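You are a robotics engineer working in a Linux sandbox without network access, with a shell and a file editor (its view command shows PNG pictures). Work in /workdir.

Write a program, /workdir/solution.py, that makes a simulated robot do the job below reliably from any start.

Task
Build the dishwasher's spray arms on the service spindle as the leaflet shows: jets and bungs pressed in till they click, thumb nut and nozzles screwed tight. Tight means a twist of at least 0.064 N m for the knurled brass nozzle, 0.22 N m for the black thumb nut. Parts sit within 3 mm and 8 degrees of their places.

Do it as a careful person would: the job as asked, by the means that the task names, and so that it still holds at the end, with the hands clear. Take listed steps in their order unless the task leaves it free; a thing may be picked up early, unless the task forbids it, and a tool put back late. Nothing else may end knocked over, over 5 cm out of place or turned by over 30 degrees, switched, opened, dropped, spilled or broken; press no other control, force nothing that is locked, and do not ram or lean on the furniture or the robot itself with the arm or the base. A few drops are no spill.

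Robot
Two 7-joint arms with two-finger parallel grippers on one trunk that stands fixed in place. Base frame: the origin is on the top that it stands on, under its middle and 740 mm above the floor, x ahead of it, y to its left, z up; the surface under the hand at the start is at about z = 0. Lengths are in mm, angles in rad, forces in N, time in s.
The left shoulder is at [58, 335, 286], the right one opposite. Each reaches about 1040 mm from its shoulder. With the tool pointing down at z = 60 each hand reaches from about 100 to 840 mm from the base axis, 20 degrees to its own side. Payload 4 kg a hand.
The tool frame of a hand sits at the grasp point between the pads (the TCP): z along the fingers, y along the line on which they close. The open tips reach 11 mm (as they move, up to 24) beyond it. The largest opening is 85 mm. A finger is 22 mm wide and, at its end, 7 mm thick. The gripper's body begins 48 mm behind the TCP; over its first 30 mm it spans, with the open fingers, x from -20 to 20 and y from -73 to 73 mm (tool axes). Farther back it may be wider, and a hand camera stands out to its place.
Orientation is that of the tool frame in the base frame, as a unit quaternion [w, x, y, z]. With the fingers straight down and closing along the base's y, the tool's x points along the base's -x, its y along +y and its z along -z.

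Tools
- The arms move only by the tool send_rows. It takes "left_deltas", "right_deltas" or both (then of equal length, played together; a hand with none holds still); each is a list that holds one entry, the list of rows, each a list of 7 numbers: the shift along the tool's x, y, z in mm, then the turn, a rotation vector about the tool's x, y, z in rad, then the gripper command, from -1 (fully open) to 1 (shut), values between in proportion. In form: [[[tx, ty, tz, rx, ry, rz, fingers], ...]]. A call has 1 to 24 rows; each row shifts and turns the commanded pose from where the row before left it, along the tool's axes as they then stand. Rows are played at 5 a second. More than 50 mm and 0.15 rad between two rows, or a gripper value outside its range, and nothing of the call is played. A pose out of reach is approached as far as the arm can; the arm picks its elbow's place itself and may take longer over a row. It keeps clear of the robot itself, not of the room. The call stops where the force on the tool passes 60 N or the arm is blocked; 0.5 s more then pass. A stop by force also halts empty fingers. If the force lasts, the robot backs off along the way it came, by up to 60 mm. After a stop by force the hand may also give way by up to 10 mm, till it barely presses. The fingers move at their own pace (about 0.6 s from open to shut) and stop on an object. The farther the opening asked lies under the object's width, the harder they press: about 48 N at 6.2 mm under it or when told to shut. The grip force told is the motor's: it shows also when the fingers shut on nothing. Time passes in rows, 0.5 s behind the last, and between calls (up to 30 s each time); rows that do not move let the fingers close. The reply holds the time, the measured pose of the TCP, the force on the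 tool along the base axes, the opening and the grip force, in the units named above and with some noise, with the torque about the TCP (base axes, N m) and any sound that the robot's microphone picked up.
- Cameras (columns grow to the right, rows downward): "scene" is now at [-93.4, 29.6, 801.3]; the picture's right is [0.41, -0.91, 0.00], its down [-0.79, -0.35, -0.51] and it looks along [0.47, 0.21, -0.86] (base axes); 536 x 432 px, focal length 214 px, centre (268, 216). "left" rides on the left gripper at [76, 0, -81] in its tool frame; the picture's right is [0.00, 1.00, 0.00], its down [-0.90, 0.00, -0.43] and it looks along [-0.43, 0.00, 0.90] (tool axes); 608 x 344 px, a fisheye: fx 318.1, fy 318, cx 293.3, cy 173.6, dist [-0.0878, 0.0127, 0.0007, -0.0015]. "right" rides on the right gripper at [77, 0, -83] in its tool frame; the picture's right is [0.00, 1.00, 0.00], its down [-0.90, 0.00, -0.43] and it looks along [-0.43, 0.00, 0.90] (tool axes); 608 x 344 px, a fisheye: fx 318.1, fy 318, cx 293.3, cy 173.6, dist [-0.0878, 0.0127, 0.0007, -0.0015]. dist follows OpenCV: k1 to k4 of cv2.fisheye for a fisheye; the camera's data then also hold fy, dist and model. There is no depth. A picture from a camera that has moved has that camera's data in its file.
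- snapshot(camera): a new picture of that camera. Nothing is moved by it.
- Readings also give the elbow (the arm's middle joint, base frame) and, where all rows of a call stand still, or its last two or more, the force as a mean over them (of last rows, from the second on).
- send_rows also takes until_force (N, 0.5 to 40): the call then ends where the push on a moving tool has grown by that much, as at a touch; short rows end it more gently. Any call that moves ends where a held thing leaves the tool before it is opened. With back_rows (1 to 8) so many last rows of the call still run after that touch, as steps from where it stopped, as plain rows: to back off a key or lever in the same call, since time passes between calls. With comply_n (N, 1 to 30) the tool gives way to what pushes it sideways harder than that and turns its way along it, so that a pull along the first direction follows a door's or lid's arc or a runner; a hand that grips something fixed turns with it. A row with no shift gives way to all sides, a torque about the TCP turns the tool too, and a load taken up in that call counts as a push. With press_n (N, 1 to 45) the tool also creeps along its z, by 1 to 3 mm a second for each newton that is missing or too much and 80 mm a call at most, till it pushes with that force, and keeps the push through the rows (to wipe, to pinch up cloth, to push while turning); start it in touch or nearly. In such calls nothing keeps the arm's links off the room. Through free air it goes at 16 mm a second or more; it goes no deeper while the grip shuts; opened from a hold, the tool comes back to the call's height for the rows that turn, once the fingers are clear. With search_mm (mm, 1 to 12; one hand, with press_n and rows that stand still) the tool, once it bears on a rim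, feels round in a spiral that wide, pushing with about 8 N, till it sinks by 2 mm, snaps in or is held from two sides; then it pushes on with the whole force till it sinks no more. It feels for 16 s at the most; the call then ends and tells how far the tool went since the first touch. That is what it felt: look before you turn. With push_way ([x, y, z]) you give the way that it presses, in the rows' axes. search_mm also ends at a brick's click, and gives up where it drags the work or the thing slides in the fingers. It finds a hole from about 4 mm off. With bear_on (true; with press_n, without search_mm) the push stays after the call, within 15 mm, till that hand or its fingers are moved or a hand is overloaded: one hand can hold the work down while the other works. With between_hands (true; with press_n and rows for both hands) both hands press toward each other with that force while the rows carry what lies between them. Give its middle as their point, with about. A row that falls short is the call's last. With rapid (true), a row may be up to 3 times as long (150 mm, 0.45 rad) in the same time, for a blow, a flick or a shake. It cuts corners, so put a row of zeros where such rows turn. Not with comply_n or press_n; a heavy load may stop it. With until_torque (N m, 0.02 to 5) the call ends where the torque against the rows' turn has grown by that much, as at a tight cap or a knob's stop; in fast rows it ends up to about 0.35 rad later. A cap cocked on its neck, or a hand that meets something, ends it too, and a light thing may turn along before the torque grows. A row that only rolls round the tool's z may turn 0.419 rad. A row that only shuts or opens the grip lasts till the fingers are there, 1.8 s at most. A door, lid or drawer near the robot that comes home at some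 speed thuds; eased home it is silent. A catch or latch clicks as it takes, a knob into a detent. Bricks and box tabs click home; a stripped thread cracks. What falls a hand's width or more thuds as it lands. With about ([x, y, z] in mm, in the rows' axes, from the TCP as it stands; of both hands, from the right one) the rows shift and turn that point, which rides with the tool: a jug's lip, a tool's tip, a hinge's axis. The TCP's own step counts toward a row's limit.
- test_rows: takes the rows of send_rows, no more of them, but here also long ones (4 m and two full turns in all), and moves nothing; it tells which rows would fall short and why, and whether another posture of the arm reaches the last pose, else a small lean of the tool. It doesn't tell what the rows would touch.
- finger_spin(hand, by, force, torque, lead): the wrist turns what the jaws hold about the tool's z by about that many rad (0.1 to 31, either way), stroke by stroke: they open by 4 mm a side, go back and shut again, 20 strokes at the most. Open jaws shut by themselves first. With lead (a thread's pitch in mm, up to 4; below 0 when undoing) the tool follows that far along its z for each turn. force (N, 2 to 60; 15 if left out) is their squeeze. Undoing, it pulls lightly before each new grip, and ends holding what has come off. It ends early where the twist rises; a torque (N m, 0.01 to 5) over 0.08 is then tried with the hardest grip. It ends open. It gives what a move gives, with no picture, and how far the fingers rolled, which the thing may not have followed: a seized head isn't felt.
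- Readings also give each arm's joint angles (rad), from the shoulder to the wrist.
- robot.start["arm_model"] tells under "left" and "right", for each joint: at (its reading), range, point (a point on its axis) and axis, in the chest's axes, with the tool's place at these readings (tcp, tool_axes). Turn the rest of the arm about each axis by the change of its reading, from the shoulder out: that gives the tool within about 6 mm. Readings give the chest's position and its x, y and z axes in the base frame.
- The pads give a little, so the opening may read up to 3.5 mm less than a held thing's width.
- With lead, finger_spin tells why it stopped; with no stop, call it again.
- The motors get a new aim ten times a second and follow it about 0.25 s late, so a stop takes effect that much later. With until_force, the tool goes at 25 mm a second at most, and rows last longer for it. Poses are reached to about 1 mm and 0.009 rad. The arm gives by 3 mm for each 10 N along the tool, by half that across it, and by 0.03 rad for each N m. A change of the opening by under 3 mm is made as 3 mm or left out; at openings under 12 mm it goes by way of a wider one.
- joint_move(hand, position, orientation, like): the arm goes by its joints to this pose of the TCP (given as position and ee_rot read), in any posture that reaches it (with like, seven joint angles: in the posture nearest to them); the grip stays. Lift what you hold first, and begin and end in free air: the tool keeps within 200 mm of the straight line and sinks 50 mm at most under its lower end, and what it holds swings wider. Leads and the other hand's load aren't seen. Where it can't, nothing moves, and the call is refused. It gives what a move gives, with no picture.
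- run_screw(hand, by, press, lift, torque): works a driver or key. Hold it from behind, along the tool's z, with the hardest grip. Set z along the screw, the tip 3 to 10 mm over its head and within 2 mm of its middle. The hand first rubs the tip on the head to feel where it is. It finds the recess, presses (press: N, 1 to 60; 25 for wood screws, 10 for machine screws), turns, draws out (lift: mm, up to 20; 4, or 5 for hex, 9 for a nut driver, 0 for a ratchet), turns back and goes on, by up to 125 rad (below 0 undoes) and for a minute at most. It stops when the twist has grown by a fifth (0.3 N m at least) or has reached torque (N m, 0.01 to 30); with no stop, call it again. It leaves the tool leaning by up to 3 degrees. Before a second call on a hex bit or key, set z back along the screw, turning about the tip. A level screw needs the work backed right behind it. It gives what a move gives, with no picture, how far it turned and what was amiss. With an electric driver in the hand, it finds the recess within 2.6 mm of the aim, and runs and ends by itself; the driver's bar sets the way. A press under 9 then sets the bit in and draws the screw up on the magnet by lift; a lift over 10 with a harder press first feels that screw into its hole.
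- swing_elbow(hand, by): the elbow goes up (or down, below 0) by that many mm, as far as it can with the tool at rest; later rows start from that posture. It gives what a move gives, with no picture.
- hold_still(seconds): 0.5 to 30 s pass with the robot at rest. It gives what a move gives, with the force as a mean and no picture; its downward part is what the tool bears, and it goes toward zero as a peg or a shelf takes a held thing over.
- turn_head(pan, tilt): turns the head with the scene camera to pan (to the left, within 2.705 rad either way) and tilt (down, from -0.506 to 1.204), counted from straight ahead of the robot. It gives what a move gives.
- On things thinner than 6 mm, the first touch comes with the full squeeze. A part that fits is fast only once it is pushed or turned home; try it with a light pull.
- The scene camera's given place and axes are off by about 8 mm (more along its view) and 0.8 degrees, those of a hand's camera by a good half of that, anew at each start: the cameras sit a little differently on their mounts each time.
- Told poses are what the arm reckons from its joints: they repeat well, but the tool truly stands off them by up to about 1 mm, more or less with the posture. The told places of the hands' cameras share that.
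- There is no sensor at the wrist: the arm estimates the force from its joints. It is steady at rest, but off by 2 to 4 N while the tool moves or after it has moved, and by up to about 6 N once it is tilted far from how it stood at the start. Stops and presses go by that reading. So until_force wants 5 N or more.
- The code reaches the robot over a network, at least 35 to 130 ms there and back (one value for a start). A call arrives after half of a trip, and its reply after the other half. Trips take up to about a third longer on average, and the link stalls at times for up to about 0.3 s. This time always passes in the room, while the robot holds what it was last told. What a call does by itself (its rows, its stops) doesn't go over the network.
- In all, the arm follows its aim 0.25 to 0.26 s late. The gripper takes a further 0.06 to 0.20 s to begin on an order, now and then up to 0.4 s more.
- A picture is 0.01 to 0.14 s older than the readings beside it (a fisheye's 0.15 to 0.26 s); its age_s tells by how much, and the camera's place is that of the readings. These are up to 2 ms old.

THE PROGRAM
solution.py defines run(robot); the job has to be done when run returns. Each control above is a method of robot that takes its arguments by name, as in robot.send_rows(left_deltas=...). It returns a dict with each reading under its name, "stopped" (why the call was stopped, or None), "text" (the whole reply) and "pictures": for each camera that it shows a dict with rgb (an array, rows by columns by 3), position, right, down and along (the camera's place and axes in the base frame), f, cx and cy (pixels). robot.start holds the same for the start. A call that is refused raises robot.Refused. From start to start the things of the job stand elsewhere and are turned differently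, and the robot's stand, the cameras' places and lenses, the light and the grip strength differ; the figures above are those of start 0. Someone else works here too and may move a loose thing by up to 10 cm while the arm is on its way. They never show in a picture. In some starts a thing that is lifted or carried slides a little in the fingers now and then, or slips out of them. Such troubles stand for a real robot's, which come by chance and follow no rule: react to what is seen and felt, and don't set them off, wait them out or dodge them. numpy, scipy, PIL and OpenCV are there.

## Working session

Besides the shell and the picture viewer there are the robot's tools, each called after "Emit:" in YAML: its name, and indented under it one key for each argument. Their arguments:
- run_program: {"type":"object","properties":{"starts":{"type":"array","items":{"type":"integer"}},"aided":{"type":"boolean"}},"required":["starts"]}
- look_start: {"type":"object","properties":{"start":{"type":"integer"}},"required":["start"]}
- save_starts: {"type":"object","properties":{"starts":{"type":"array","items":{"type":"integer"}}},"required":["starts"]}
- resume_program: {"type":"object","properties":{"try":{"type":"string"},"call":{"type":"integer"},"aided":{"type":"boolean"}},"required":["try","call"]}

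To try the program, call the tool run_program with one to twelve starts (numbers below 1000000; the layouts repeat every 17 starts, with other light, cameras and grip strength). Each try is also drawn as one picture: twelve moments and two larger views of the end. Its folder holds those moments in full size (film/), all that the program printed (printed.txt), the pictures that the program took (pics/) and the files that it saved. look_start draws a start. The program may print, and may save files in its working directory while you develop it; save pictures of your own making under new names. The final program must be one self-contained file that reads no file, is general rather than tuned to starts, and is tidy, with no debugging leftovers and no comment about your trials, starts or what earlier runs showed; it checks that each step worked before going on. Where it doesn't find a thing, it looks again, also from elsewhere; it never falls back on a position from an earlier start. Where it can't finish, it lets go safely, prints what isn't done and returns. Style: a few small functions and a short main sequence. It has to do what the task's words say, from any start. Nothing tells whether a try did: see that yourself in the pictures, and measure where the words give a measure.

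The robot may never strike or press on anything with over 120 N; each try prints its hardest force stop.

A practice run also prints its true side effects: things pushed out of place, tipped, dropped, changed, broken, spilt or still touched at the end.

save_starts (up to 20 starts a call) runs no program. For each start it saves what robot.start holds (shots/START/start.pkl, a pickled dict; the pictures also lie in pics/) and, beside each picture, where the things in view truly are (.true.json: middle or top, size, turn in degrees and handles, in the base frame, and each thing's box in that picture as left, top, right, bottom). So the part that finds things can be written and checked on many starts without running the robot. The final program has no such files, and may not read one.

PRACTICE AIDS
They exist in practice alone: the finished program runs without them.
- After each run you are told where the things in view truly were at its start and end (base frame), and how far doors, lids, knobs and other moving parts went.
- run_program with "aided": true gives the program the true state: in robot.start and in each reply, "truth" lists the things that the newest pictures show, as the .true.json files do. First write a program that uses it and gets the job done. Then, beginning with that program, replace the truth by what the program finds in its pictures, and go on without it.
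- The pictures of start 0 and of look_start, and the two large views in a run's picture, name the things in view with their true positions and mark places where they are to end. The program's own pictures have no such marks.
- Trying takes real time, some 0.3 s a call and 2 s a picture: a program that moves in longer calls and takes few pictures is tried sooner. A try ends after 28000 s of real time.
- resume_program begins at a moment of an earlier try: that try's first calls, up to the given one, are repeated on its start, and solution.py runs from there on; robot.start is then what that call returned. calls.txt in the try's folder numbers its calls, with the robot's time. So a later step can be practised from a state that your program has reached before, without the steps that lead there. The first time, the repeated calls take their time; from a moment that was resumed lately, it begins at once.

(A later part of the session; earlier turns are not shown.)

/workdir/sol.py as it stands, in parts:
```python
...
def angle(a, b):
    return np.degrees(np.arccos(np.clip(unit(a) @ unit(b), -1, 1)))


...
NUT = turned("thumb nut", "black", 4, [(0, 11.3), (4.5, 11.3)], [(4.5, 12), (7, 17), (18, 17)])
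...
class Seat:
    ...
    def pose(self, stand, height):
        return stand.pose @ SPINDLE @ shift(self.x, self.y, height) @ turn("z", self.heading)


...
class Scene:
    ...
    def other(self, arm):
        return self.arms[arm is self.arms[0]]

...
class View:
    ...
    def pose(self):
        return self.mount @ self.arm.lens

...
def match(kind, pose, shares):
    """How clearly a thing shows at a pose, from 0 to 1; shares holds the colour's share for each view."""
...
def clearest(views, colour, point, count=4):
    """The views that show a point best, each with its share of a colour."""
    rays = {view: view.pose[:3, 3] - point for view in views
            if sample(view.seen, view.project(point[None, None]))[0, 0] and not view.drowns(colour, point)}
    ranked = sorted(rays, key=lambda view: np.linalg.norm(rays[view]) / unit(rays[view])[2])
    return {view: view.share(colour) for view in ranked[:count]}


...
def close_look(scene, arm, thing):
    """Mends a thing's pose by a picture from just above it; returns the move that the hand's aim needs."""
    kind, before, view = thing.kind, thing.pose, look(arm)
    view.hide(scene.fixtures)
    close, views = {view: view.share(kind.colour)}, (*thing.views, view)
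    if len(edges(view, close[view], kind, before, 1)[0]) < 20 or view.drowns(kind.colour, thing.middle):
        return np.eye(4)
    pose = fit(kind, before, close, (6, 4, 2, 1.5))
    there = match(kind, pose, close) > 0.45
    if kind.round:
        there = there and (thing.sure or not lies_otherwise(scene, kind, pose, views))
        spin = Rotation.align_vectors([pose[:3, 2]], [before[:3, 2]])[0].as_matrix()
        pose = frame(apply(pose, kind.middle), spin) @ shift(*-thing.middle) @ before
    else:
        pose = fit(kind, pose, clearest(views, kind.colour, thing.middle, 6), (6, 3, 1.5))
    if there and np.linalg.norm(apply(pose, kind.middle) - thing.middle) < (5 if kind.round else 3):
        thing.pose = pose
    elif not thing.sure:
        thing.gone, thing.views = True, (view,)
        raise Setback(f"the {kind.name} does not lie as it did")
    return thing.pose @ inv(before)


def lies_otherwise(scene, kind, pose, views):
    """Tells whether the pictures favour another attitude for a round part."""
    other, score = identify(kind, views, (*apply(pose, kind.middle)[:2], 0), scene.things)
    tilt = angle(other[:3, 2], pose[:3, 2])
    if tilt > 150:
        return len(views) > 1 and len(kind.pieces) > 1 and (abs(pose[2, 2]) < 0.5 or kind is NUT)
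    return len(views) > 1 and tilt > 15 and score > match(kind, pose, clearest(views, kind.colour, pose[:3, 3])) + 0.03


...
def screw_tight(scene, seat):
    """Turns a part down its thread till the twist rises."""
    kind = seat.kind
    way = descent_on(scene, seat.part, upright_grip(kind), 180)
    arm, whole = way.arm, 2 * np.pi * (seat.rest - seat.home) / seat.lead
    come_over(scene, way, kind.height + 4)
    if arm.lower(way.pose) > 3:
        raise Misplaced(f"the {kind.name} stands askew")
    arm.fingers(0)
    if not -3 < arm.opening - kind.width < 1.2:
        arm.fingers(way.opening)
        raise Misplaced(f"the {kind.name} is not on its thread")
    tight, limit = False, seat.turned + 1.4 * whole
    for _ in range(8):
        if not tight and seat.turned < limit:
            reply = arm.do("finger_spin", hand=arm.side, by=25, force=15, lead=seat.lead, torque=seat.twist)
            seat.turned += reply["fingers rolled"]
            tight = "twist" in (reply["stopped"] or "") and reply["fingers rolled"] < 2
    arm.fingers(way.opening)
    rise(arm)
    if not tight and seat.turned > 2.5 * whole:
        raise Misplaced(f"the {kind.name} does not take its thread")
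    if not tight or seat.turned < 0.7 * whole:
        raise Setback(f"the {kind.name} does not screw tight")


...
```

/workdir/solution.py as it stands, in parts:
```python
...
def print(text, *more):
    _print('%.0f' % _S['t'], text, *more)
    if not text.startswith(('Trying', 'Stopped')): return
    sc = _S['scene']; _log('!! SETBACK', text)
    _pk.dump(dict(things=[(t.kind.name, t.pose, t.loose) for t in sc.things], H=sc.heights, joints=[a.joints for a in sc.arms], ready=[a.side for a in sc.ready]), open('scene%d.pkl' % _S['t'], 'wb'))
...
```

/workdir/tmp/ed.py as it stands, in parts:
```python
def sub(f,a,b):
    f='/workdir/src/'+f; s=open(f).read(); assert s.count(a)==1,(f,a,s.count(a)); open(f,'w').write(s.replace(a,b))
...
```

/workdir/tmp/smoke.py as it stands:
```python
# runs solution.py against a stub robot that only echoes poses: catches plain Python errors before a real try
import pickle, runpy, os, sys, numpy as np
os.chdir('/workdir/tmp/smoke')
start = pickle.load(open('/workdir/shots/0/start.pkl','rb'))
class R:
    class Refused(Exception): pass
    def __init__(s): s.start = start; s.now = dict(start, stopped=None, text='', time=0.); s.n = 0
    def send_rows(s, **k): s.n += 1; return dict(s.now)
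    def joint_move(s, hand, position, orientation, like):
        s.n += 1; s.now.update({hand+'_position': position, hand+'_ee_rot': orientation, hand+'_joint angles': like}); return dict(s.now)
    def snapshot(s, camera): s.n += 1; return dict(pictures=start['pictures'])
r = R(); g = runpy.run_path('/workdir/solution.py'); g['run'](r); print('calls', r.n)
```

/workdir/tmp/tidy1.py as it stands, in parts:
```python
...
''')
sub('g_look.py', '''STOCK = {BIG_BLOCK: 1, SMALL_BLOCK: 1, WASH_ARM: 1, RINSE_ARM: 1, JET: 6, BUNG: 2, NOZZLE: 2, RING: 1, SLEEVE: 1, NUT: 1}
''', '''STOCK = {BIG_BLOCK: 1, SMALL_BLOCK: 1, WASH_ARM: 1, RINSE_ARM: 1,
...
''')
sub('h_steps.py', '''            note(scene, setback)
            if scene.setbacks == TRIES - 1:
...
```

View /workdir/tmp/e1.png

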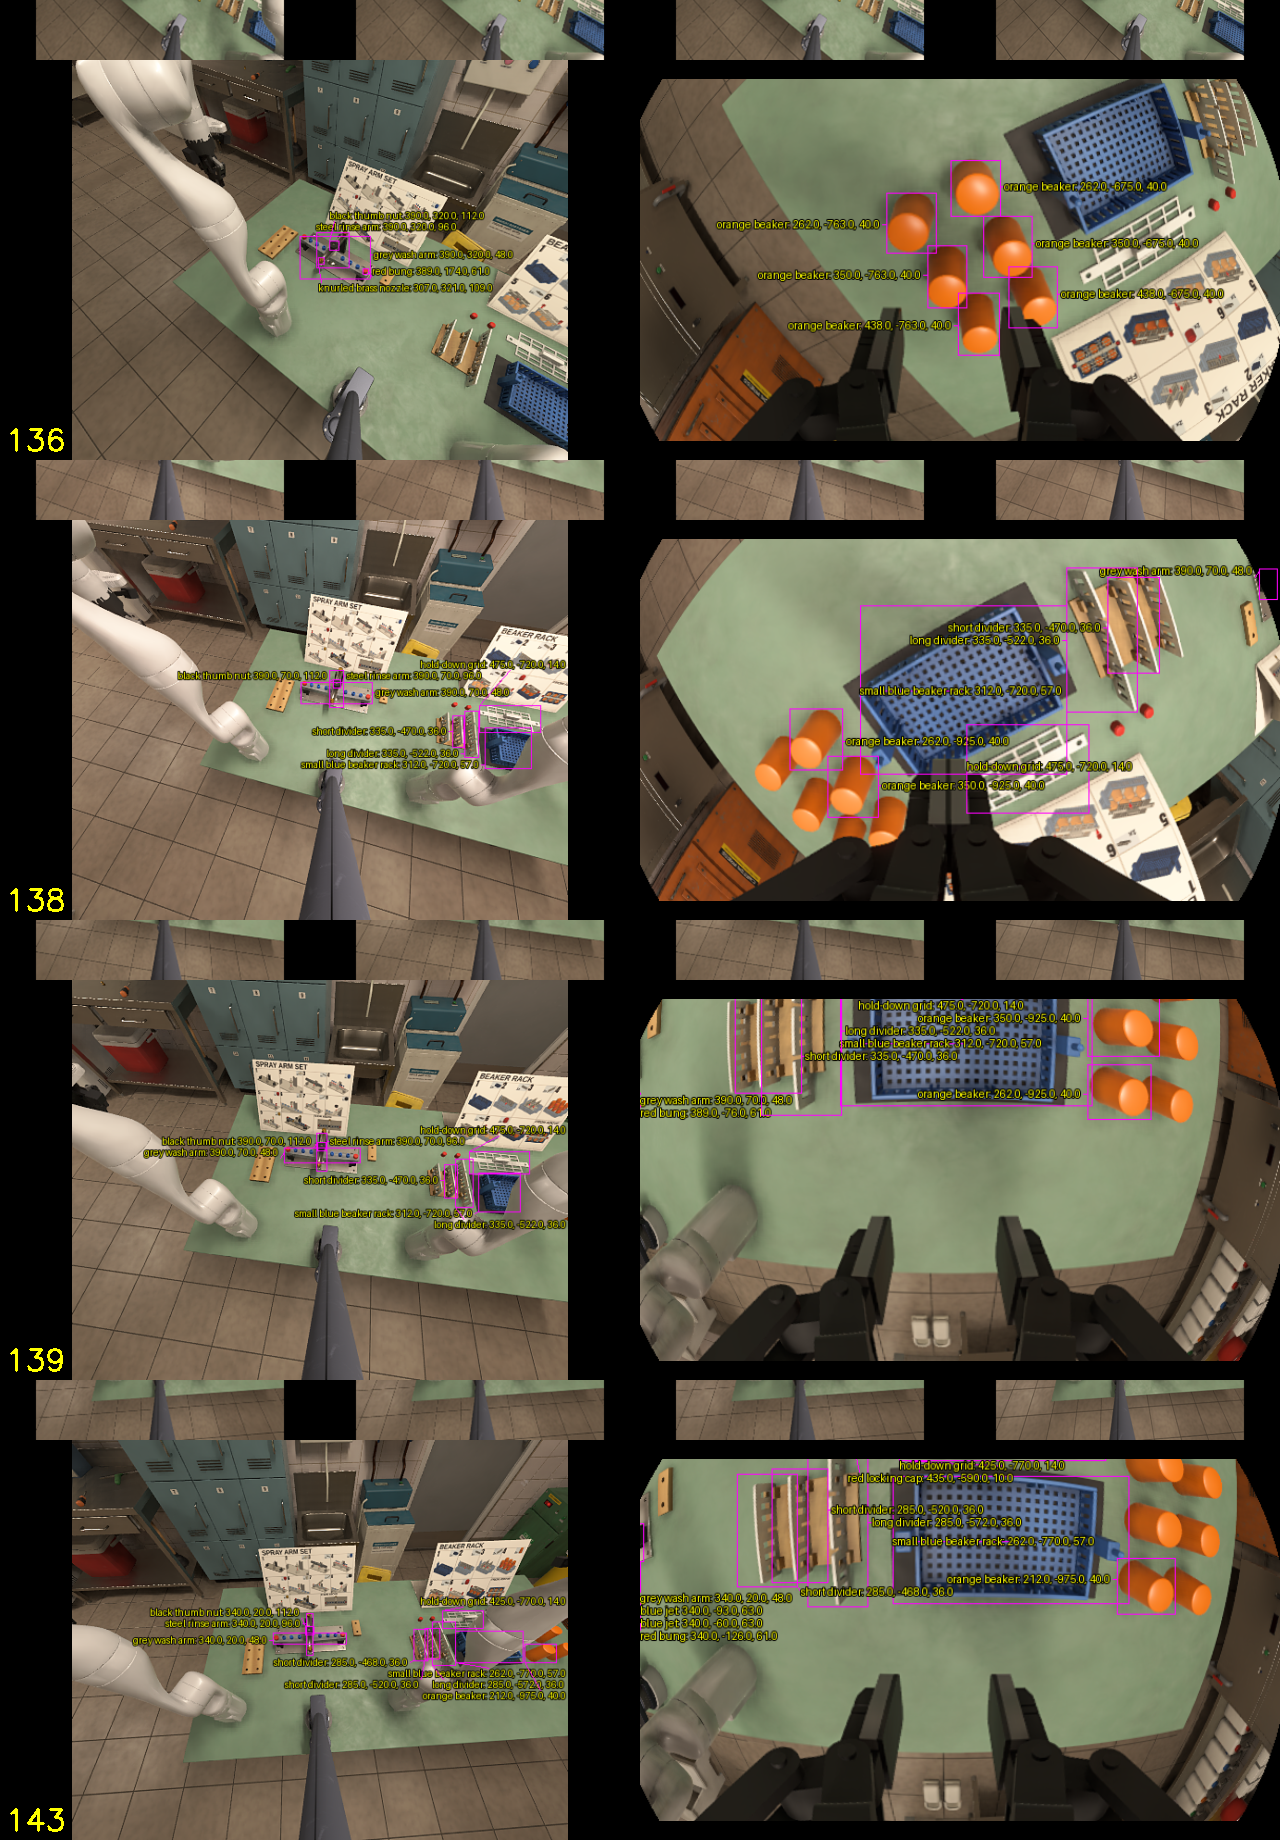

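```bash
cd /workdir && cp -r src tmp/src_045 && cd tmp && cat > tidy2.py <<'E'
from ed import *
sub('g_look.py', '''    tilt = angle(other[:3, 2], pose[:3, 2])
    if tilt > 150:
        return len(views) > 1 and len(kind.pieces) > 1 and (abs(pose[2, 2]) < 0.5 or kind is NUT)
    return len(views) > 1 and tilt > 15 and score > match(kind, pose, clearest(views, kind.colour, pose[:3, 3])) + 0.03
''', '''    if other is None or len(views) < 2:
        return False
    tilt = angle(other[:3, 2], pose[:3, 2])
    if tilt > 150:
        return len(kind.pieces) > 1 and (abs(pose[2, 2]) < 0.5 or kind is NUT)
    return tilt > 15 and score > match(kind, pose, clearest(views, kind.colour, pose[:3, 3])) + 0.03
''')
sub('g_look.py', '''clearest(views, kind.colour, thing.middle, 6), (6, 3, 1.5))''', '''clearest(views, kind.colour, thing.middle, 6) or close, (6, 3, 1.5))''')
sub('h_steps.py', '''            seat.turned += reply["fingers rolled"]
            tight = "twist" in (reply["stopped"] or "") and reply["fingers rolled"] < 2
''', '''            rolled = reply.get("fingers rolled", 0)
            seat.turned += rolled
            tight = "twist" in (reply["stopped"] or "") and rolled < 2
''')
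E
python3 tidy2.py && cd .. && sh build.sh && cp sol.py solution.py && diff <(cat tmp/src_045/[a-z]_*.py) solution.py; awk 'length > 120' solution.py | wc -l; grep -nE 'open\(|pickle|truth|print\(|note\(' solution.py; grep -n '#' solution.py | grep -v -- '-----' | cut -c1-150; python3 tmp/smoke.py | tail -2; head -c 600 runs/045_start136/calls.txt
```

```text
1387c1387
<         pose = fit(kind, pose, clearest(views, kind.colour, thing.middle, 6), (6, 3, 1.5))
---
>         pose = fit(kind, pose, clearest(views, kind.colour, thing.middle, 6) or close, (6, 3, 1.5))
1398a1399,1400
>     if other is None or len(views) < 2:
>         return False
1401,1402c1403,1404
<         return len(views) > 1 and len(kind.pieces) > 1 and (abs(pose[2, 2]) < 0.5 or kind is NUT)
<     return len(views) > 1 and tilt > 15 and score > match(kind, pose, clearest(views, kind.colour, pose[:3, 3])) + 0.03
---
>         return len(kind.pieces) > 1 and (abs(pose[2, 2]) < 0.5 or kind is NUT)
>     return tilt > 15 and score > match(kind, pose, clearest(views, kind.colour, pose[:3, 3])) + 0.03
1656,1657c1658,1660
<             seat.turned += reply["fingers rolled"]
<             tight = "twist" in (reply["stopped"] or "") and reply["fingers rolled"] < 2
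---
>             rolled = reply.get("fingers rolled", 0)
>             seat.turned += rolled
>             tight = "twist" in (reply["stopped"] or "") and rolled < 2
0
1720:            print(f"Trying again, as {setback}.")
1774:        print(f"Stopped, as {setback}. Not done:", ", ".join(seat.kind.name for seat in todo))
125:PAD = 11.0          # half the width of a finger
126:FULL = 85.0         # the widest opening
358:    hold: float = 0     # how far above its foot the finger tips take it
359:    leans: tuple = ()   # the tilts at which it can rest on two of its rims
375:    views: tuple = ()   # the pictures taken since it came to lie here
376:    score: float = 1    # how clearly they showed it
377:    gone: bool = False  # it has to be looked for
378:    sure: bool = False  # it was looked for, and found where it had been
416:JET_HOLES, BUNG_HOLES, NOZZLE_HOLES = (45, -45, 80, -80, 113, -113), (146, -146), (83, -83)     # along the arms
421:PLATE.pieces[0][:, 2] *= 0.8    # its bevelled edge shows a little below its top
422:SPINDLE = shift(-17.5)    # the spindle's foot in the plate's frame
434:    rim: float          # it meets the spindle or its hole
435:    rest: float         # it sinks no farther by itself
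436:    home: float         # it is pressed or screwed home
440:    lead: float = 0     # of its thread
441:    twist: float = 0    # N m to tighten it with, well above what counts as tight
443:    clicks: int = 0     # how many had been heard before the part came
444:    turned: float = 0   # rad
476:TALLEST = 275       # nothing on the bench is taller than the leaflet
553:        for share, bend in product((1, 0.5, 0), (1.2, 0.7)):    # by way of a raised posture, turned to the front
598:MIRRORING = ("grey", "white")       # the sides of such things take on the green of the bench
820:    if kind.round and kind.colour in COLOURLESS:     # the stand's plate can be as white or as black
970:    past_ends = np.sum(heights == 0, 0) < 10    # there is room for a hand, but no ground for a part
976:TRAVEL = 155    # the height of the finger tips on their way from one place to the next
977:HOVER = 45      # how far above a grip the hand looks at the thing
978:STANDOFF = 130  # how far from a held thing the other hand begins to reach for it
979:SKIM = 1.3      # the finger tips' distance from what a thing lies on
980:SIDES = np.eye(4), turn("z", 180)   # the two ways round of a grip
985:    pose: np.ndarray    # of the tool in the thing's frame
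988:    entry: float = 0    # how far the hand comes in from the side, to reach under something
989:    lays: bool = False  # it serves to lay a part down that stands on its head
1006:    aside: np.ndarray   # from the pose to where the hand comes down
1246:    time.sleep(0.3)     # pictures lag behind the arm
Stopped, as a bung is not to be found. Not done: bearing ring, wash arm, jet, jet, jet, jet, jet, jet, bung, bung, spacer sleeve, rinse arm, thumb nut, nozzle, nozzle
calls 1333
1 0.9 s send_rows
2 1.6 s send_rows
3 4.4 s joint_move
4 7.0 s joint_move
5 15.9 s joint_move
6 16.2 s snapshot
7 18.6 s joint_move
8 19.0 s snapshot
9 21.5 s joint_move
10 21.8 s snapshot
11 24.1 s joint_move
12 24.5 s snapshot
13 26.7 s joint_move
14 27.1 s snapshot
15 30.1 s joint_move
16 30.5 s snapshot
17 38.9 s joint_move
18 39.2 s snapshot
19 43.5 s joint_move
20 43.9 s snapshot
21 49.0 s joint_move
22 49.4 s snapshot
23 54.0 s joint_move
24 54.3 s snapshot
25 57.7 s joint_move
26 60.7 s joint_move
27 63.5 s joint_move
28 63.9 s snapshot
29 67.1 s joint_move
30 67.4 s snapshot
31 74.9 s
```

Emit:
run_program:
  starts: [144,145,146,147,148,149,150,151,152,153,154,155]
  aided: false

```text
start 144: the program ran to its end; ended at 1643 s after 646 calls; force stops 0; side effects: none; picture: runs/046_start144/film.png
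truly, at the start (base frame, mm): bearing ring middle [330.0, -247.0, 5.0], turned -77.0 degrees; grey wash arm middle [255.0, -30.0, 11.0], turned -90.0 degrees; spacer sleeve middle [462.0, -308.0, 15.0], turned 178.0 degrees; steel rinse arm middle [228.0, -395.0, 7.0], turned -138.0 degrees; blue jet middle [169.0, 44.0, 8.0], turned 169.0 degrees; blue jet middle [511.0, 98.0, 8.0], turned 136.0 degrees; blue jet middle [293.0, 369.0, 8.0], turned 64.0 degrees; blue jet middle [472.0, 43.0, 16.0], turned -38.0 degrees; blue jet middle [256.0, 170.0, 8.0], turned -155.0 degrees; blue jet middle [304.0, 106.0, 8.0], turned -73.0 degrees; red bung middle [69.0, 133.0, 11.0], turned 54.0 degrees; red bung middle [95.0, 48.0, 11.0], turned 26.0 degrees; knurled brass nozzle middle [340.0, -62.0, 17.0], turned 71.0 degrees; knurled brass nozzle middle [167.0, -85.0, 10.0], turned 141.0 degrees; black thumb nut middle [509.0, -83.0, 9.0], turned 128.0 degrees; spray arm leaflet middle [656.0, -33.0, 133.0], turned -90.0 degrees
truly, at the end (base frame, mm): grey wash arm middle [390.0, -30.0, 48.0], turned -90.0 degrees; spacer sleeve middle [390.0, -30.0, 74.0], turned -119.0 degrees; steel rinse arm middle [390.0, -30.0, 96.0], turned 180.0 degrees; blue jet middle [390.0, -110.0, 63.0], turned -44.0 degrees; blue jet middle [391.0, -143.0, 63.0], turned -28.0 degrees; blue jet middle [390.0, -75.0, 63.0], turned -51.0 degrees; red bung middle [389.0, 116.0, 61.0], turned -6.0 degrees; red bung middle [391.0, -176.0, 61.0], turned 61.0 degrees; knurled brass nozzle middle [307.0, -29.0, 109.0], turned 28.0 degrees; knurled brass nozzle middle [473.0, -31.0, 109.0], turned 49.0 degrees; black thumb nut middle [390.0, -30.0, 112.0], turned 136.0 degrees; long divider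 middle [335.0, -622.0, 36.0], turned 0.0 degrees; short divider middle [335.0, -570.0, 36.0], turned 0.0 degrees; small blue beaker rack middle [312.0, -820.0, 57.0], turned -90.0 degrees; short divider middle [335.0, -518.0, 36.0], turned 0.0 degrees; red locking cap middle [485.0, -640.0, 10.0], turned 0.0 degrees
Trying again, as the jet does not lie as it did.
Trying again, as no hand gets at the nozzle.
Trying again, as the nozzle slipped.
Trying again, as the nozzle has slid in the fingers.

start 145: the program ran to its end; ended at 2398 s after 1063 calls; force stops 0; side effects: none; picture: runs/046_start145/film.png
truly, at the start (base frame, mm): bearing ring middle [297.0, 358.0, 5.0], turned -149.0 degrees; grey wash arm middle [161.0, 671.0, 11.0], turned -144.0 degrees; spacer sleeve middle [526.0, 332.0, 15.0], turned -143.0 degrees; steel rinse arm middle [400.0, 188.0, 7.0], turned 9.0 degrees; blue jet middle [505.0, 729.0, 8.0], turned -96.0 degrees; blue jet middle [194.0, 901.0, 8.0], turned 72.0 degrees; blue jet middle [385.0, 622.0, 16.0], turned 31.0 degrees; blue jet middle [514.0, 641.0, 8.0], turned -65.0 degrees; blue jet middle [578.0, 914.0, 8.0], turned 128.0 degrees; blue jet middle [429.0, 559.0, 16.0], turned 23.0 degrees; red bung middle [507.0, 574.0, 11.0], turned -150.0 degrees; red bung middle [507.0, 845.0, 11.0], turned 97.0 degrees; knurled brass nozzle middle [202.0, 452.0, 10.0], turned 146.0 degrees; knurled brass nozzle middle [430.0, 498.0, 18.0], turned -109.0 degrees; black thumb nut middle [269.0, 496.0, 9.0], turned -50.0 degrees; short divider middle [335.0, 30.0, 36.0], turned 0.0 degrees
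truly, at the end (base frame, mm): bearing ring middle [390.0, 570.0, 33.0], turned -92.0 degrees; grey wash arm middle [390.0, 570.0, 48.0], turned 90.0 degrees; spacer sleeve middle [389.0, 570.0, 74.0], turned -64.0 degrees; steel rinse arm middle [423.0, 375.0, 15.0], turned 13.0 degrees; blue jet middle [390.0, 490.0, 63.0], turned -47.0 degrees; blue jet middle [390.0, 525.0, 63.0], turned -41.0 degrees; blue jet middle [389.0, 457.0, 63.0], turned -175.0 degrees; blue jet middle [390.0, 615.0, 63.0], turned 170.0 degrees; red bung middle [391.0, 717.0, 61.0], turned 139.0 degrees; red bung middle [389.0, 425.0, 61.0], turned -26.0 degrees; knurled brass nozzle middle [330.0, 272.0, 10.0], turned 120.0 degrees; black thumb nut middle [269.0, 496.0, 9.0], turned -50.0 degrees; orange beaker middle [262.0, -513.0, 40.0], turned 0.0 degrees; orange beaker middle [350.0, -513.0, 40.0], turned 0.0 degrees; orange beaker middle [438.0, -513.0, 40.0], turned 0.0 degrees; orange beaker middle [262.0, -425.0, 40.0], turned 0.0 degrees
Trying again, as the jet does not lie as it did.
Trying again, as the jet slipped.
Trying again, as the jet slipped.
Trying again, as the rinse arm slipped.
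Trying again, as the rinse arm does not lie as it did.
Trying again, as no hand gets at the rinse arm.
Trying again, as no hand gets at the rinse arm.
Trying again, as no hand gets at the rinse arm.
Trying again, as the rinse arm does not lie as it did.
Trying again, as no hand gets at the rinse arm.
Trying again, as no hand gets at the rinse arm.
Trying again, as the rinse arm does not lie as it did.
Trying again, as the rinse arm does not lie as it did.
Trying again, as no hand gets at the rinse arm.
Stopped, as the rinse arm does not lie as it did. Not done: rinse arm, thumb nut, nozzle, nozzle

start 146: the program ran to its end; ended at 1932 s after 776 calls; force stops 0; side effects: none; picture: runs/046_start146/film.png
truly, at the start (base frame, mm): bearing ring middle [213.0, -276.0, 5.0], turned -83.0 degrees; grey wash arm middle [249.0, -30.0, 11.0], turned -91.0 degrees; spacer sleeve middle [424.0, -205.0, 15.0], turned -96.0 degrees; steel rinse arm middle [341.0, -326.0, 7.0], turned 88.0 degrees; blue jet middle [427.0, 22.0, 16.0], turned 5.0 degrees; blue jet middle [371.0, 71.0, 16.0], turned 74.0 degrees; blue jet middle [318.0, 145.0, 8.0], turned 94.0 degrees; blue jet middle [306.0, -15.0, 8.0], turned 84.0 degrees; blue jet middle [427.0, 91.0, 16.0], turned 27.0 degrees; blue jet middle [132.0, 199.0, 8.0], turned -103.0 degrees; red bung middle [190.0, -2.0, 11.0], turned 175.0 degrees; red bung middle [408.0, 365.0, 11.0], turned 77.0 degrees; knurled brass nozzle middle [191.0, -123.0, 10.0], turned 70.0 degrees; knurled brass nozzle middle [510.0, 82.0, 10.0], turned 102.0 degrees; black thumb nut middle [504.0, -44.0, 9.0], turned 8.0 degrees; spray arm leaflet middle [650.0, -28.0, 133.0], turned -93.0 degrees
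truly, at the end (base frame, mm): grey wash arm middle [390.0, -30.0, 48.0], turned -90.0 degrees; steel rinse arm middle [390.0, -30.0, 96.0], turned 0.0 degrees; black thumb nut middle [390.0, -30.0, 112.0], turned -75.0 degrees; long divider middle [335.0, -622.0, 36.0], turned 0.0 degrees; short divider middle [335.0, -570.0, 36.0], turned 0.0 degrees; small blue beaker rack middle [312.0, -820.0, 57.0], turned -90.0 degrees; short divider middle [335.0, -518.0, 36.0], turned 0.0 degrees; red locking cap middle [485.0, -640.0, 10.0], turned 0.0 degrees; hold-down grid middle [475.0, -820.0, 14.0], turned -90.0 degrees; red locking cap middle [485.0, -580.0, 10.0], turned 0.0 degrees; orange beaker middle [262.0, -1025.0, 40.0], turned 0.0 degrees
Trying again, as the jet slipped.
Trying again, as the wash arm slipped.
Trying again, as the jet does not lie as it did.
Trying again, as the jet does not stand in its hole.
Trying again, as the bung slipped.
Trying again, as the thumb nut has slid in the fingers.
Trying again, as the thumb nut slipped.

start 147: the program ran to its end; ended at 1631 s after 643 calls; force stops 0; side effects: none; picture: runs/046_start147/film.png
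truly, at the start (base frame, mm): bearing ring middle [273.0, -221.0, 5.0], turned 125.0 degrees; grey wash arm middle [216.0, 33.0, 11.0], turned 124.0 degrees; spacer sleeve middle [365.0, -152.0, 15.0], turned 20.0 degrees; steel rinse arm middle [488.0, -262.0, 7.0], turned -36.0 degrees; blue jet middle [195.0, 219.0, 8.0], turned -22.0 degrees; blue jet middle [241.0, 225.0, 8.0], turned -170.0 degrees; blue jet middle [464.0, 354.0, 8.0], turned -125.0 degrees; blue jet middle [309.0, 241.0, 8.0], turned -43.0 degrees; blue jet middle [422.0, 82.0, 16.0], turned -158.0 degrees; blue jet middle [383.0, -24.0, 16.0], turned 37.0 degrees; red bung middle [518.0, 196.0, 11.0], turned -175.0 degrees; red bung middle [513.0, 151.0, 11.0], turned 83.0 degrees; knurled brass nozzle middle [376.0, 118.0, 18.0], turned -22.0 degrees; knurled brass nozzle middle [195.0, -225.0, 10.0], turned 37.0 degrees; black thumb nut middle [517.0, 87.0, 9.0], turned 134.0 degrees; spray arm leaflet middle [659.0, 62.0, 133.0], turned -90.0 degrees
truly, at the end (base frame, mm): grey wash arm middle [390.0, 70.0, 48.0], turned 90.0 degrees; spacer sleeve middle [391.0, 70.0, 74.0], turned 95.0 degrees; steel rinse arm middle [390.0, 70.0, 96.0], turned 0.0 degrees; blue jet middle [390.0, -43.0, 63.0], turned -19.0 degrees; blue jet middle [391.0, 183.0, 63.0], turned 49.0 degrees; blue jet middle [390.0, -10.0, 63.0], turned -50.0 degrees; blue jet middle [390.0, 25.0, 63.0], turned -109.0 degrees; red bung middle [390.0, -76.0, 61.0], turned 74.0 degrees; red bung middle [391.0, 216.0, 61.0], turned 73.0 degrees; knurled brass nozzle middle [473.0, 69.0, 109.0], turned 79.0 degrees; knurled brass nozzle middle [307.0, 70.0, 109.0], turned 8.0 degrees; black thumb nut middle [390.0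, 70.0, 112.0], turned -50.0 degrees; small blue beaker rack middle [312.0, -720.0, 57.0], turned -90.0 degrees; long divider middle [335.0, -522.0, 36.0], turned 0.0 degrees; orange beaker middle [262.0, -925.0, 40.0], turned 0.0 degrees; orange beaker middle [350.0, -925.0, 40.0], turned 0.0 degrees
Trying again, as the jet does not lie as it did.
Trying again, as the jet does not lie as it did.
Trying again, as the rinse arm slipped.
Trying again, as no hand gets at the rinse arm.
Trying again, as no hand gets at the rinse arm.
Trying again, as no hand gets at the rinse arm.
Trying again, as the rinse arm slipped.

start 148: the program ran to its end; ended at 1694 s after 643 calls; force stops 0; side effects: none; picture: runs/046_start148/film.png
truly, at the start (base frame, mm): bearing ring middle [145.0, 49.0, 5.0], turned -57.0 degrees; grey wash arm middle [282.0, 16.0, 11.0], turned 94.0 degrees; spacer sleeve middle [174.0, -63.0, 15.0], turned -6.0 degrees; steel rinse arm middle [371.0, -222.0, 7.0], turned 152.0 degrees; blue jet middle [205.0, 382.0, 8.0], turned 60.0 degrees; blue jet middle [509.0, 258.0, 8.0], turned -106.0 degrees; blue jet middle [471.0, 193.0, 16.0], turned -64.0 degrees; blue jet middle [176.0, 212.0, 8.0], turned 44.0 degrees; blue jet middle [224.0, 216.0, 8.0], turned -179.0 degrees; blue jet middle [424.0, 257.0, 8.0], turned -73.0 degrees; red bung middle [499.0, 55.0, 11.0], turned 38.0 degrees; red bung middle [339.0, 465.0, 11.0], turned 69.0 degrees; knurled brass nozzle middle [395.0, -3.0, 18.0], turned 107.0 degrees; knurled brass nozzle middle [454.0, 104.0, 18.0], turned 68.0 degrees; black thumb nut middle [119.0, -117.0, 9.0], turned 27.0 degrees; spray arm leaflet middle [645.0, -24.0, 133.0], turned -85.0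 degrees
truly, at the end (base frame, mm): grey wash arm middle [390.0, 70.0, 48.0], turned 90.0 degrees; spacer sleeve middle [389.0, 70.0, 74.0], turned -91.0 degrees; steel rinse arm middle [390.0, 70.0, 96.0], turned 180.0 degrees; blue jet middle [390.0, -43.0, 63.0], turned -28.0 degrees; blue jet middle [390.0, -10.0, 63.0], turned -53.0 degrees; blue jet middle [390.0, 25.0, 63.0], turned -61.0 degrees; red bung middle [391.0, 216.0, 61.0], turned -4.0 degrees; red bung middle [390.0, -76.0, 61.0], turned -100.0 degrees; knurled brass nozzle middle [473.0, 70.0, 109.0], turned 94.0 degrees; knurled brass nozzle middle [307.0, 70.0, 109.0], turned -119.0 degrees; black thumb nut middle [390.0, 70.0, 112.0], turned -79.0 degrees; small blue beaker rack middle [312.0, -720.0, 57.0], turned -90.0 degrees; long divider middle [335.0, -522.0, 36.0], turned 0.0 degrees; orange beaker middle [262.0, -925.0, 40.0], turned 0.0 degrees; orange beaker middle [350.0, -925.0, 40.0], turned 0.0 degrees; short divider middle [335.0, -470.0, 36.0], turned 0.0 degrees
Trying again, as the nozzle slipped.
Trying again, as the spacer sleeve does not go down.
Trying again, as the nozzle does not lie as it did.

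start 149: the program ran to its end; ended at 1373 s after 527 calls; force stops 0; side effects: none; picture: runs/046_start149/film.png
truly, at the start (base frame, mm): bearing ring middle [470.0, -109.0, 5.0], turned -128.0 degrees; grey wash arm middle [176.0, 30.0, 11.0], turned 99.0 degrees; spacer sleeve middle [285.0, -47.0, 15.0], turned 164.0 degrees; steel rinse arm middle [339.0, -260.0, 7.0], turned -97.0 degrees; blue jet middle [325.0, 409.0, 8.0], turned 151.0 degrees; blue jet middle [275.0, 164.0, 8.0], turned 26.0 degrees; blue jet middle [292.0, 81.0, 8.0], turned 16.0 degrees; blue jet middle [491.0, -7.0, 8.0], turned 6.0 degrees; blue jet middle [456.0, 257.0, 8.0], turned -177.0 degrees; blue jet middle [278.0, 236.0, 8.0], turned -143.0 degrees; red bung middle [482.0, 139.0, 11.0], turned -88.0 degrees; red bung middle [251.0, 49.0, 11.0], turned 173.0 degrees; knurled brass nozzle middle [430.0, 67.0, 18.0], turned 63.0 degrees; knurled brass nozzle middle [255.0, -124.0, 10.0], turned -34.0 degrees; black thumb nut middle [467.0, -274.0, 9.0], turned 46.0 degrees; spray arm leaflet middle [651.0, 142.0, 133.0], turned -88.0 degrees
truly, at the end (base frame, mm): grey wash arm middle [390.0, 70.0, 48.0], turned 90.0 degrees; spacer sleeve middle [390.0, 70.0, 74.0], turned -142.0 degrees; steel rinse arm middle [390.0, 70.0, 96.0], turned -180.0 degrees; blue jet middle [390.0, -10.0, 63.0], turned -39.0 degrees; blue jet middle [389.0, -43.0, 63.0], turned 94.0 degrees; blue jet middle [390.0, 25.0, 63.0], turned -130.0 degrees; red bung middle [391.0, 216.0, 61.0], turned -41.0 degrees; red bung middle [389.0, -76.0, 61.0], turned -144.0 degrees; knurled brass nozzle middle [307.0, 69.0, 109.0], turned 52.0 degrees; knurled brass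 nozzle middle [473.0, 70.0, 109.0], turned -117.0 degrees; black thumb nut middle [390.0, 70.0, 112.0], turned -23.0 degrees; small blue beaker rack middle [312.0, -720.0, 57.0], turned -90.0 degrees; long divider middle [335.0, -522.0, 36.0], turned 0.0 degrees; orange beaker middle [262.0, -925.0, 40.0], turned 0.0 degrees; orange beaker middle [350.0, -925.0, 40.0], turned 0.0 degrees; short divider middle [335.0, -470.0, 36.0], turned 0.0 degrees
Trying again, as the jet does not lie as it did.

start 150: the program ran to its end; ended at 1392 s after 544 calls; force stops 0; side effects: none; picture: runs/046_start150/film.png
truly, at the start (base frame, mm): bearing ring middle [323.0, 216.0, 5.0], turned 160.0 degrees; grey wash arm middle [256.0, 340.0, 11.0], turned -94.0 degrees; spacer sleeve middle [154.0, 379.0, 15.0], turned 74.0 degrees; steel rinse arm middle [194.0, 144.0, 7.0], turned 3.0 degrees; blue jet middle [288.0, 781.0, 8.0], turned -97.0 degrees; blue jet middle [461.0, 679.0, 8.0], turned 73.0 degrees; blue jet middle [178.0, 430.0, 8.0], turned 113.0 degrees; blue jet middle [279.0, 827.0, 8.0], turned -136.0 degrees; blue jet middle [61.0, 468.0, 8.0], turned -112.0 degrees; blue jet middle [129.0, 684.0, 8.0], turned 168.0 degrees; red bung middle [435.0, 737.0, 11.0], turned 175.0 degrees; red bung middle [459.0, 502.0, 11.0], turned 17.0 degrees; knurled brass nozzle middle [133.0, 216.0, 10.0], turned 114.0 degrees; knurled brass nozzle middle [431.0, 44.0, 10.0], turned -178.0 degrees; black thumb nut middle [462.0, 284.0, 9.0], turned -75.0 degrees; short divider middle [285.0, -68.0, 36.0], turned 0.0 degrees
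truly, at the end (base frame, mm): grey wash arm middle [340.0, 420.0, 48.0], turned -90.0 degrees; spacer sleeve middle [340.0, 421.0, 74.0], turned -9.0 degrees; steel rinse arm middle [340.0, 420.0, 96.0], turned 0.0 degrees; blue jet middle [340.0, 465.0, 63.0], turned 120.0 degrees; blue jet middle [340.0, 533.0, 63.0], turned 97.0 degrees; blue jet middle [340.0, 500.0, 63.0], turned 90.0 degrees; red bung middle [341.0, 275.0, 61.0], turned 31.0 degrees; red bung middle [339.0, 566.0, 61.0], turned 33.0 degrees; knurled brass nozzle middle [257.0, 420.0, 109.0], turned -43.0 degrees; knurled brass nozzle middle [423.0, 420.0, 109.0], turned 103.0 degrees; black thumb nut middle [340.0, 420.0, 112.0], turned -3.0 degrees; orange beaker middle [212.0, -663.0, 40.0], turned 0.0 degrees; orange beaker middle [300.0, -663.0, 40.0], turned 0.0 degrees; orange beaker middle [212.0, -575.0, 40.0], turned 0.0 degrees; orange beaker middle [300.0, -575.0, 40.0], turned 0.0 degrees; orange beaker middle [388.0, -663.0, 40.0], turned 0.0 degrees
Trying again, as the jet has slid in the fingers.
Trying again, as the jet has slid in the fingers.

start 151: the program ran to its end; ended at 1408 s after 549 calls; force stops 0; side effects: none; picture: runs/046_start151/film.png
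truly, at the start (base frame, mm): bearing ring middle [244.0, 167.0, 5.0], turned 44.0 degrees; grey wash arm middle [255.0, 370.0, 11.0], turned -90.0 degrees; spacer sleeve middle [199.0, 242.0, 15.0], turned 70.0 degrees; steel rinse arm middle [479.0, -21.0, 7.0], turned 25.0 degrees; blue jet middle [183.0, 468.0, 8.0], turned -60.0 degrees; blue jet middle [437.0, 458.0, 16.0], turned 65.0 degrees; blue jet middle [452.0, 571.0, 8.0], turned 43.0 degrees; blue jet middle [148.0, 512.0, 8.0], turned 78.0 degrees; blue jet middle [540.0, 649.0, 8.0], turned -179.0 degrees; blue jet middle [334.0, 482.0, 10.0], turned -153.0 degrees; red bung middle [523.0, 398.0, 11.0], turned -29.0 degrees; red bung middle [171.0, 380.0, 11.0], turned 82.0 degrees; knurled brass nozzle middle [159.0, 288.0, 10.0], turned 38.0 degrees; knurled brass nozzle middle [506.0, 290.0, 10.0], turned -129.0 degrees; black thumb nut middle [372.0, 114.0, 9.0], turned 178.0 degrees; short divider middle [335.0, -118.0, 36.0], turned 0.0 degrees
truly, at the end (base frame, mm): grey wash arm middle [390.0, 370.0, 48.0], turned -90.0 degrees; spacer sleeve middle [390.0, 370.0, 74.0], turned -6.0 degrees; steel rinse arm middle [390.0, 370.0, 96.0], turned 0.0 degrees; blue jet middle [390.0, 290.0, 63.0], turned -71.0 degrees; blue jet middle [390.0, 325.0, 63.0], turned -61.0 degrees; blue jet middle [390.0, 257.0, 63.0], turned 71.0 degrees; red bung middle [390.0, 516.0, 61.0], turned -27.0 degrees; red bung middle [390.0, 224.0, 61.0], turned 74.0 degrees; knurled brass nozzle middle [307.0, 369.0, 109.0], turned -65.0 degrees; knurled brass nozzle middle [473.0, 370.0, 109.0], turned 83.0 degrees; black thumb nut middle [390.0, 370.0, 112.0], turned -66.0 degrees; orange beaker middle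 [262.0, -713.0, 40.0], turned 0.0 degrees; orange beaker middle [262.0, -625.0, 40.0], turned 0.0 degrees; orange beaker middle [350.0, -713.0, 40.0], turned 0.0 degrees; orange beaker middle [350.0, -625.0, 40.0], turned 0.0 degrees; orange beaker middle [438.0, -713.0, 40.0], turned 0.0 degrees
Trying again, as the jet slipped.

start 152: the program ran to its end; ended at 1645 s after 640 calls; force stops 0; side effects: none; picture: runs/046_start152/film.png
truly, at the start (base frame, mm): bearing ring middle [558.0, -79.0, 5.0], turned -143.0 degrees; grey wash arm middle [268.0, 130.0, 11.0], turned -87.0 degrees; spacer sleeve middle [201.0, -127.0, 15.0], turned -120.0 degrees; steel rinse arm middle [357.0, -162.0, 7.0], turned -76.0 degrees; blue jet middle [267.0, 332.0, 8.0], turned -107.0 degrees; blue jet middle [274.0, -64.0, 8.0], turned -74.0 degrees; blue jet middle [126.0, 166.0, 8.0], turned -43.0 degrees; blue jet middle [474.0, 402.0, 8.0], turned -38.0 degrees; blue jet middle [157.0, 374.0, 8.0], turned 174.0 degrees; blue jet middle [403.0, 258.0, 16.0], turned -47.0 degrees; red bung middle [218.0, 464.0, 11.0], turned -147.0 degrees; red bung middle [321.0, 491.0, 11.0], turned 39.0 degrees; knurled brass nozzle middle [387.0, 67.0, 18.0], turned 149.0 degrees; knurled brass nozzle middle [361.0, 18.0, 18.0], turned 130.0 degrees; black thumb nut middle [504.0, 28.0, 9.0], turned 127.0 degrees; spray arm leaflet middle [658.0, 181.0, 133.0], turned -92.0 degrees
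truly, at the end (base frame, mm): grey wash arm middle [390.0, 170.0, 48.0], turned -90.0 degrees; spacer sleeve middle [390.0, 170.0, 74.0], turned -51.0 degrees; steel rinse arm middle [390.0, 170.0, 96.0], turned -180.0 degrees; blue jet middle [390.0, 90.0, 63.0], turned -111.0 degrees; blue jet middle [390.0, 57.0, 63.0], turned -176.0 degrees; blue jet middle [390.0, 125.0, 63.0], turned -121.0 degrees; blue jet middle [390.0, 215.0, 63.0], turned 70.0 degrees; red bung middle [389.0, 24.0, 61.0], turned 129.0 degrees; red bung middle [391.0, 316.0, 61.0], turned -34.0 degrees; knurled brass nozzle middle [473.0, 170.0, 109.0], turned -12.0 degrees; knurled brass nozzle middle [307.0, 169.0, 109.0], turned -66.0 degrees; black thumb nut middle [390.0, 170.0, 112.0], turned 133.0 degrees; orange beaker middle [262.0, -825.0, 40.0], turned 0.0 degrees; small blue beaker rack middle [312.0, -620.0, 57.0], turned -90.0 degrees; orange beaker middle [350.0, -825.0, 40.0], turned 0.0 degrees; orange beaker middle [262.0, -913.0, 40.0], turned 0.0 degrees
Trying again, as the fingers missed the nozzle.
Trying again, as the fingers missed the nozzle.
Trying again, as the fingers missed the nozzle.
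Trying again, as the fingers missed the nozzle.
Trying again, as the fingers missed the nozzle.
Trying again, as the jet does not lie as it did.
Trying again, as the nozzle does not lie as it did.

start 153: the program ran to its end; ended at 1529 s after 610 calls; force stops 0; side effects: none; picture: runs/046_start153/film.png
truly, at the start (base frame, mm): bearing ring middle [505.0, -30.0, 5.0], turned 156.0 degrees; grey wash arm middle [245.0, 311.0, 11.0], turned -92.0 degrees; spacer sleeve middle [319.0, 129.0, 15.0], turned 95.0 degrees; steel rinse arm middle [293.0, 27.0, 7.0], turned -21.0 degrees; blue jet middle [306.0, 262.0, 8.0], turned 116.0 degrees; blue jet middle [325.0, 358.0, 8.0], turned 77.0 degrees; blue jet middle [249.0, 657.0, 8.0], turned -9.0 degrees; blue jet middle [515.0, 487.0, 8.0], turned -127.0 degrees; blue jet middle [445.0, 602.0, 8.0], turned 141.0 degrees; blue jet middle [444.0, 381.0, 16.0], turned -174.0 degrees; red bung middle [473.0, 541.0, 11.0], turned -35.0 degrees; red bung middle [156.0, 381.0, 11.0], turned 125.0 degrees; knurled brass nozzle middle [304.0, 189.0, 10.0], turned 9.0 degrees; knurled brass nozzle middle [406.0, 280.0, 18.0], turned -176.0 degrees; black thumb nut middle [182.0, 153.0, 9.0], turned -86.0 degrees; short divider middle [335.0, -168.0, 36.0], turned 0.0 degrees
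truly, at the end (base frame, mm): grey wash arm middle [390.0, 320.0, 48.0], turned -90.0 degrees; spacer sleeve middle [390.0, 319.0, 74.0], turned 30.0 degrees; steel rinse arm middle [390.0, 320.0, 96.0], turned 0.0 degrees; blue jet middle [391.0, 433.0, 63.0], turned 102.0 degrees; blue jet middle [391.0, 400.0, 63.0], turned 80.0 degrees; blue jet middle [390.0, 365.0, 63.0], turned 38.0 degrees; red bung middle [391.0, 466.0, 61.0], turned -40.0 degrees; red bung middle [390.0, 174.0, 61.0], turned 97.0 degrees; knurled brass nozzle middle [473.0, 320.0, 109.0], turned 82.0 degrees; knurled brass nozzle middle [307.0, 321.0, 109.0], turned -109.0 degrees; black thumb nut middle [390.0, 320.0, 112.0], turned 18.0 degrees; orange beaker middle [262.0, -675.0, 40.0], turned 0.0 degrees; orange beaker middle [262.0, -763.0, 40.0], turned 0.0 degrees; orange beaker middle [350.0, -675.0, 40.0], turned 0.0 degrees; orange beaker middle [350.0, -763.0, 40.0], turned 0.0 degrees; orange beaker middle [438.0, -675.0, 40.0], turned 0.0 degrees
Trying again, as the jet has slid in the fingers.
Trying again, as the jet has slid in the fingers.
Trying again, as the nozzle does not lie as it did.

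start 154: the program ran to its end; ended at 1423 s after 563 calls; force stops 0; side effects: none; picture: runs/046_start154/film.png
truly, at the start (base frame, mm): bearing ring middle [395.0, -112.0, 5.0], turned -52.0 degrees; grey wash arm middle [210.0, 134.0, 11.0], turned -86.0 degrees; spacer sleeve middle [279.0, 108.0, 15.0], turned 171.0 degrees; steel rinse arm middle [311.0, -192.0, 7.0], turned 90.0 degrees; blue jet middle [302.0, 234.0, 8.0], turned 123.0 degrees; blue jet middle [273.0, 544.0, 8.0], turned 40.0 degrees; blue jet middle [418.0, 278.0, 16.0], turned -94.0 degrees; blue jet middle [295.0, 331.0, 8.0], turned -122.0 degrees; blue jet middle [441.0, 207.0, 16.0], turned 14.0 degrees; blue jet middle [425.0, 99.0, 16.0], turned 98.0 degrees; red bung middle [384.0, 547.0, 11.0], turned -129.0 degrees; red bung middle [190.0, 375.0, 11.0], turned 110.0 degrees; knurled brass nozzle middle [422.0, -26.0, 9.0], turned 105.0 degrees; knurled brass nozzle middle [386.0, -223.0, 10.0], turned 164.0 degrees; black thumb nut middle [317.0, -42.0, 9.0], turned 148.0 degrees; spray arm leaflet middle [632.0, 286.0, 133.0], turned -82.0 degrees
truly, at the end (base frame, mm): grey wash arm middle [390.0, 170.0, 48.0], turned -90.0 degrees; steel rinse arm middle [390.0, 170.0, 96.0], turned 179.0 degrees; blue jet middle [391.0, 250.0, 63.0], turned 70.0 degrees; blue jet middle [391.0, 283.0, 63.0], turned 59.0 degrees; blue jet middle [390.0, 90.0, 63.0], turned -89.0 degrees; blue jet middle [390.0, 215.0, 63.0], turned 37.0 degrees; red bung middle [391.0, 316.0, 61.0], turned -99.0 degrees; red bung middle [389.0, 24.0, 61.0], turned 114.0 degrees; knurled brass nozzle middle [307.0, 172.0, 109.0], turned 103.0 degrees; knurled brass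 nozzle middle [473.0, 169.0, 109.0], turned 45.0 degrees; black thumb nut middle [390.0, 170.0, 112.0], turned 131.0 degrees; orange beaker middle [262.0, -825.0, 40.0], turned 0.0 degrees; small blue beaker rack middle [312.0, -620.0, 57.0], turned -90.0 degrees; orange beaker middle [350.0, -825.0, 40.0], turned 0.0 degrees; orange beaker middle [262.0, -913.0, 40.0], turned 0.0 degrees; orange beaker middle [438.0, -825.0, 40.0], turned 0.0 degrees

start 155: the program ran to its end; ended at 1478 s after 572 calls; force stops 1, the hardest at 60 N; side effects: none; picture: runs/046_start155/film.png
truly, at the start (base frame, mm): bearing ring middle [512.0, -237.0, 5.0], turned 132.0 degrees; grey wash arm middle [198.0, 127.0, 11.0], turned -127.0 degrees; spacer sleeve middle [117.0, -223.0, 15.0], turned 91.0 degrees; steel rinse arm middle [329.0, -236.0, 7.0], turned 57.0 degrees; blue jet middle [405.0, 156.0, 16.0], turned 179.0 degrees; blue jet middle [350.0, 247.0, 8.0], turned -7.0 degrees; blue jet middle [489.0, 320.0, 8.0], turned -126.0 degrees; blue jet middle [283.0, 417.0, 8.0], turned 119.0 degrees; blue jet middle [422.0, 109.0, 16.0], turned 30.0 degrees; blue jet middle [520.0, 277.0, 8.0], turned 174.0 degrees; red bung middle [179.0, 382.0, 11.0], turned -91.0 degrees; red bung middle [200.0, 325.0, 11.0], turned -154.0 degrees; knurled brass nozzle middle [298.0, -80.0, 10.0], turned 161.0 degrees; knurled brass nozzle middle [522.0, 180.0, 10.0], turned 109.0 degrees; black thumb nut middle [238.0, -59.0, 9.0], turned -175.0 degrees; spray arm leaflet middle [656.0, 60.0, 133.0], turned -92.0 degrees
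truly, at the end (base frame, mm): grey wash arm middle [390.0, 70.0, 48.0], turned 90.0 degrees; steel rinse arm middle [390.0, 70.0, 96.0], turned 0.0 degrees; blue jet middle [390.0, 25.0, 63.0], turned -70.0 degrees; blue jet middle [390.0, -43.0, 63.0], turned -173.0 degrees; blue jet middle [390.0, 115.0, 63.0], turned 49.0 degrees; blue jet middle [390.0, -10.0, 63.0], turned -51.0 degrees; red bung middle [390.0, -76.0, 61.0], turned 123.0 degrees; red bung middle [390.0, 216.0, 61.0], turned 150.0 degrees; knurled brass nozzle middle [307.0, 70.0, 109.0], turned 61.0 degrees; knurled brass nozzle middle [473.0, 70.0, 109.0], turned -119.0 degrees; black thumb nut middle [390.0, 70.0, 112.0], turned -94.0 degrees; small blue beaker rack middle [312.0, -720.0, 57.0], turned -90.0 degrees; long divider middle [335.0, -522.0, 36.0], turned 0.0 degrees; orange beaker middle [262.0, -925.0, 40.0], turned 0.0 degrees; orange beaker middle [350.0, -925.0, 40.0], turned 0.0 degrees; short divider middle [335.0, -470.0, 36.0], turned 0.0 degrees
Trying again, as the bung does not lie as it did.
```

```bash
cd /workdir && cp solution.py tmp/solution_046.py && cp -r src tmp/src_046; cmp solution.py runs/046_start155/solution.py && echo same; ls runs/046_start146 runs/046_start146/film; ls runs/046_start145/pics | tail -4; ls runs/046_start145/pics | wc -l; grep -v -E 's (send_rows|joint_move|snapshot|finger_spin)$' runs/046_start155/calls.txt | head; cat > tmp/ends2.py <<'E'
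# the built set as the scene camera shows it in the last film moment
import sys,cv2,glob,numpy as np
run,out=sys.argv[1],sys.argv[2]; ims=[]
for s in sys.argv[3:]:
    im=cv2.imread(sorted(glob.glob(f'/workdir/runs/{run}_start{s}/film/*.png'))[-1])
    print(s, im.shape)
    ims.append(im)
E
python3 tmp/ends2.py 046 x 146
```

```text
same
runs/046_start146:
calls.txt
film
film.png
pics
printed.txt
solution.py

runs/046_start146/film:
00_0s.png
01_46s.png
02_99s.png
03_190s.png
04_303s.png
05_424s.png
06_651s.png
07_893s.png
08_1120s.png
09_1326s.png
10_1743s.png
11_1932s.png
996_left.json
996_left.png
999_left.json
999_left.png
466
146 (400, 640, 3)
```

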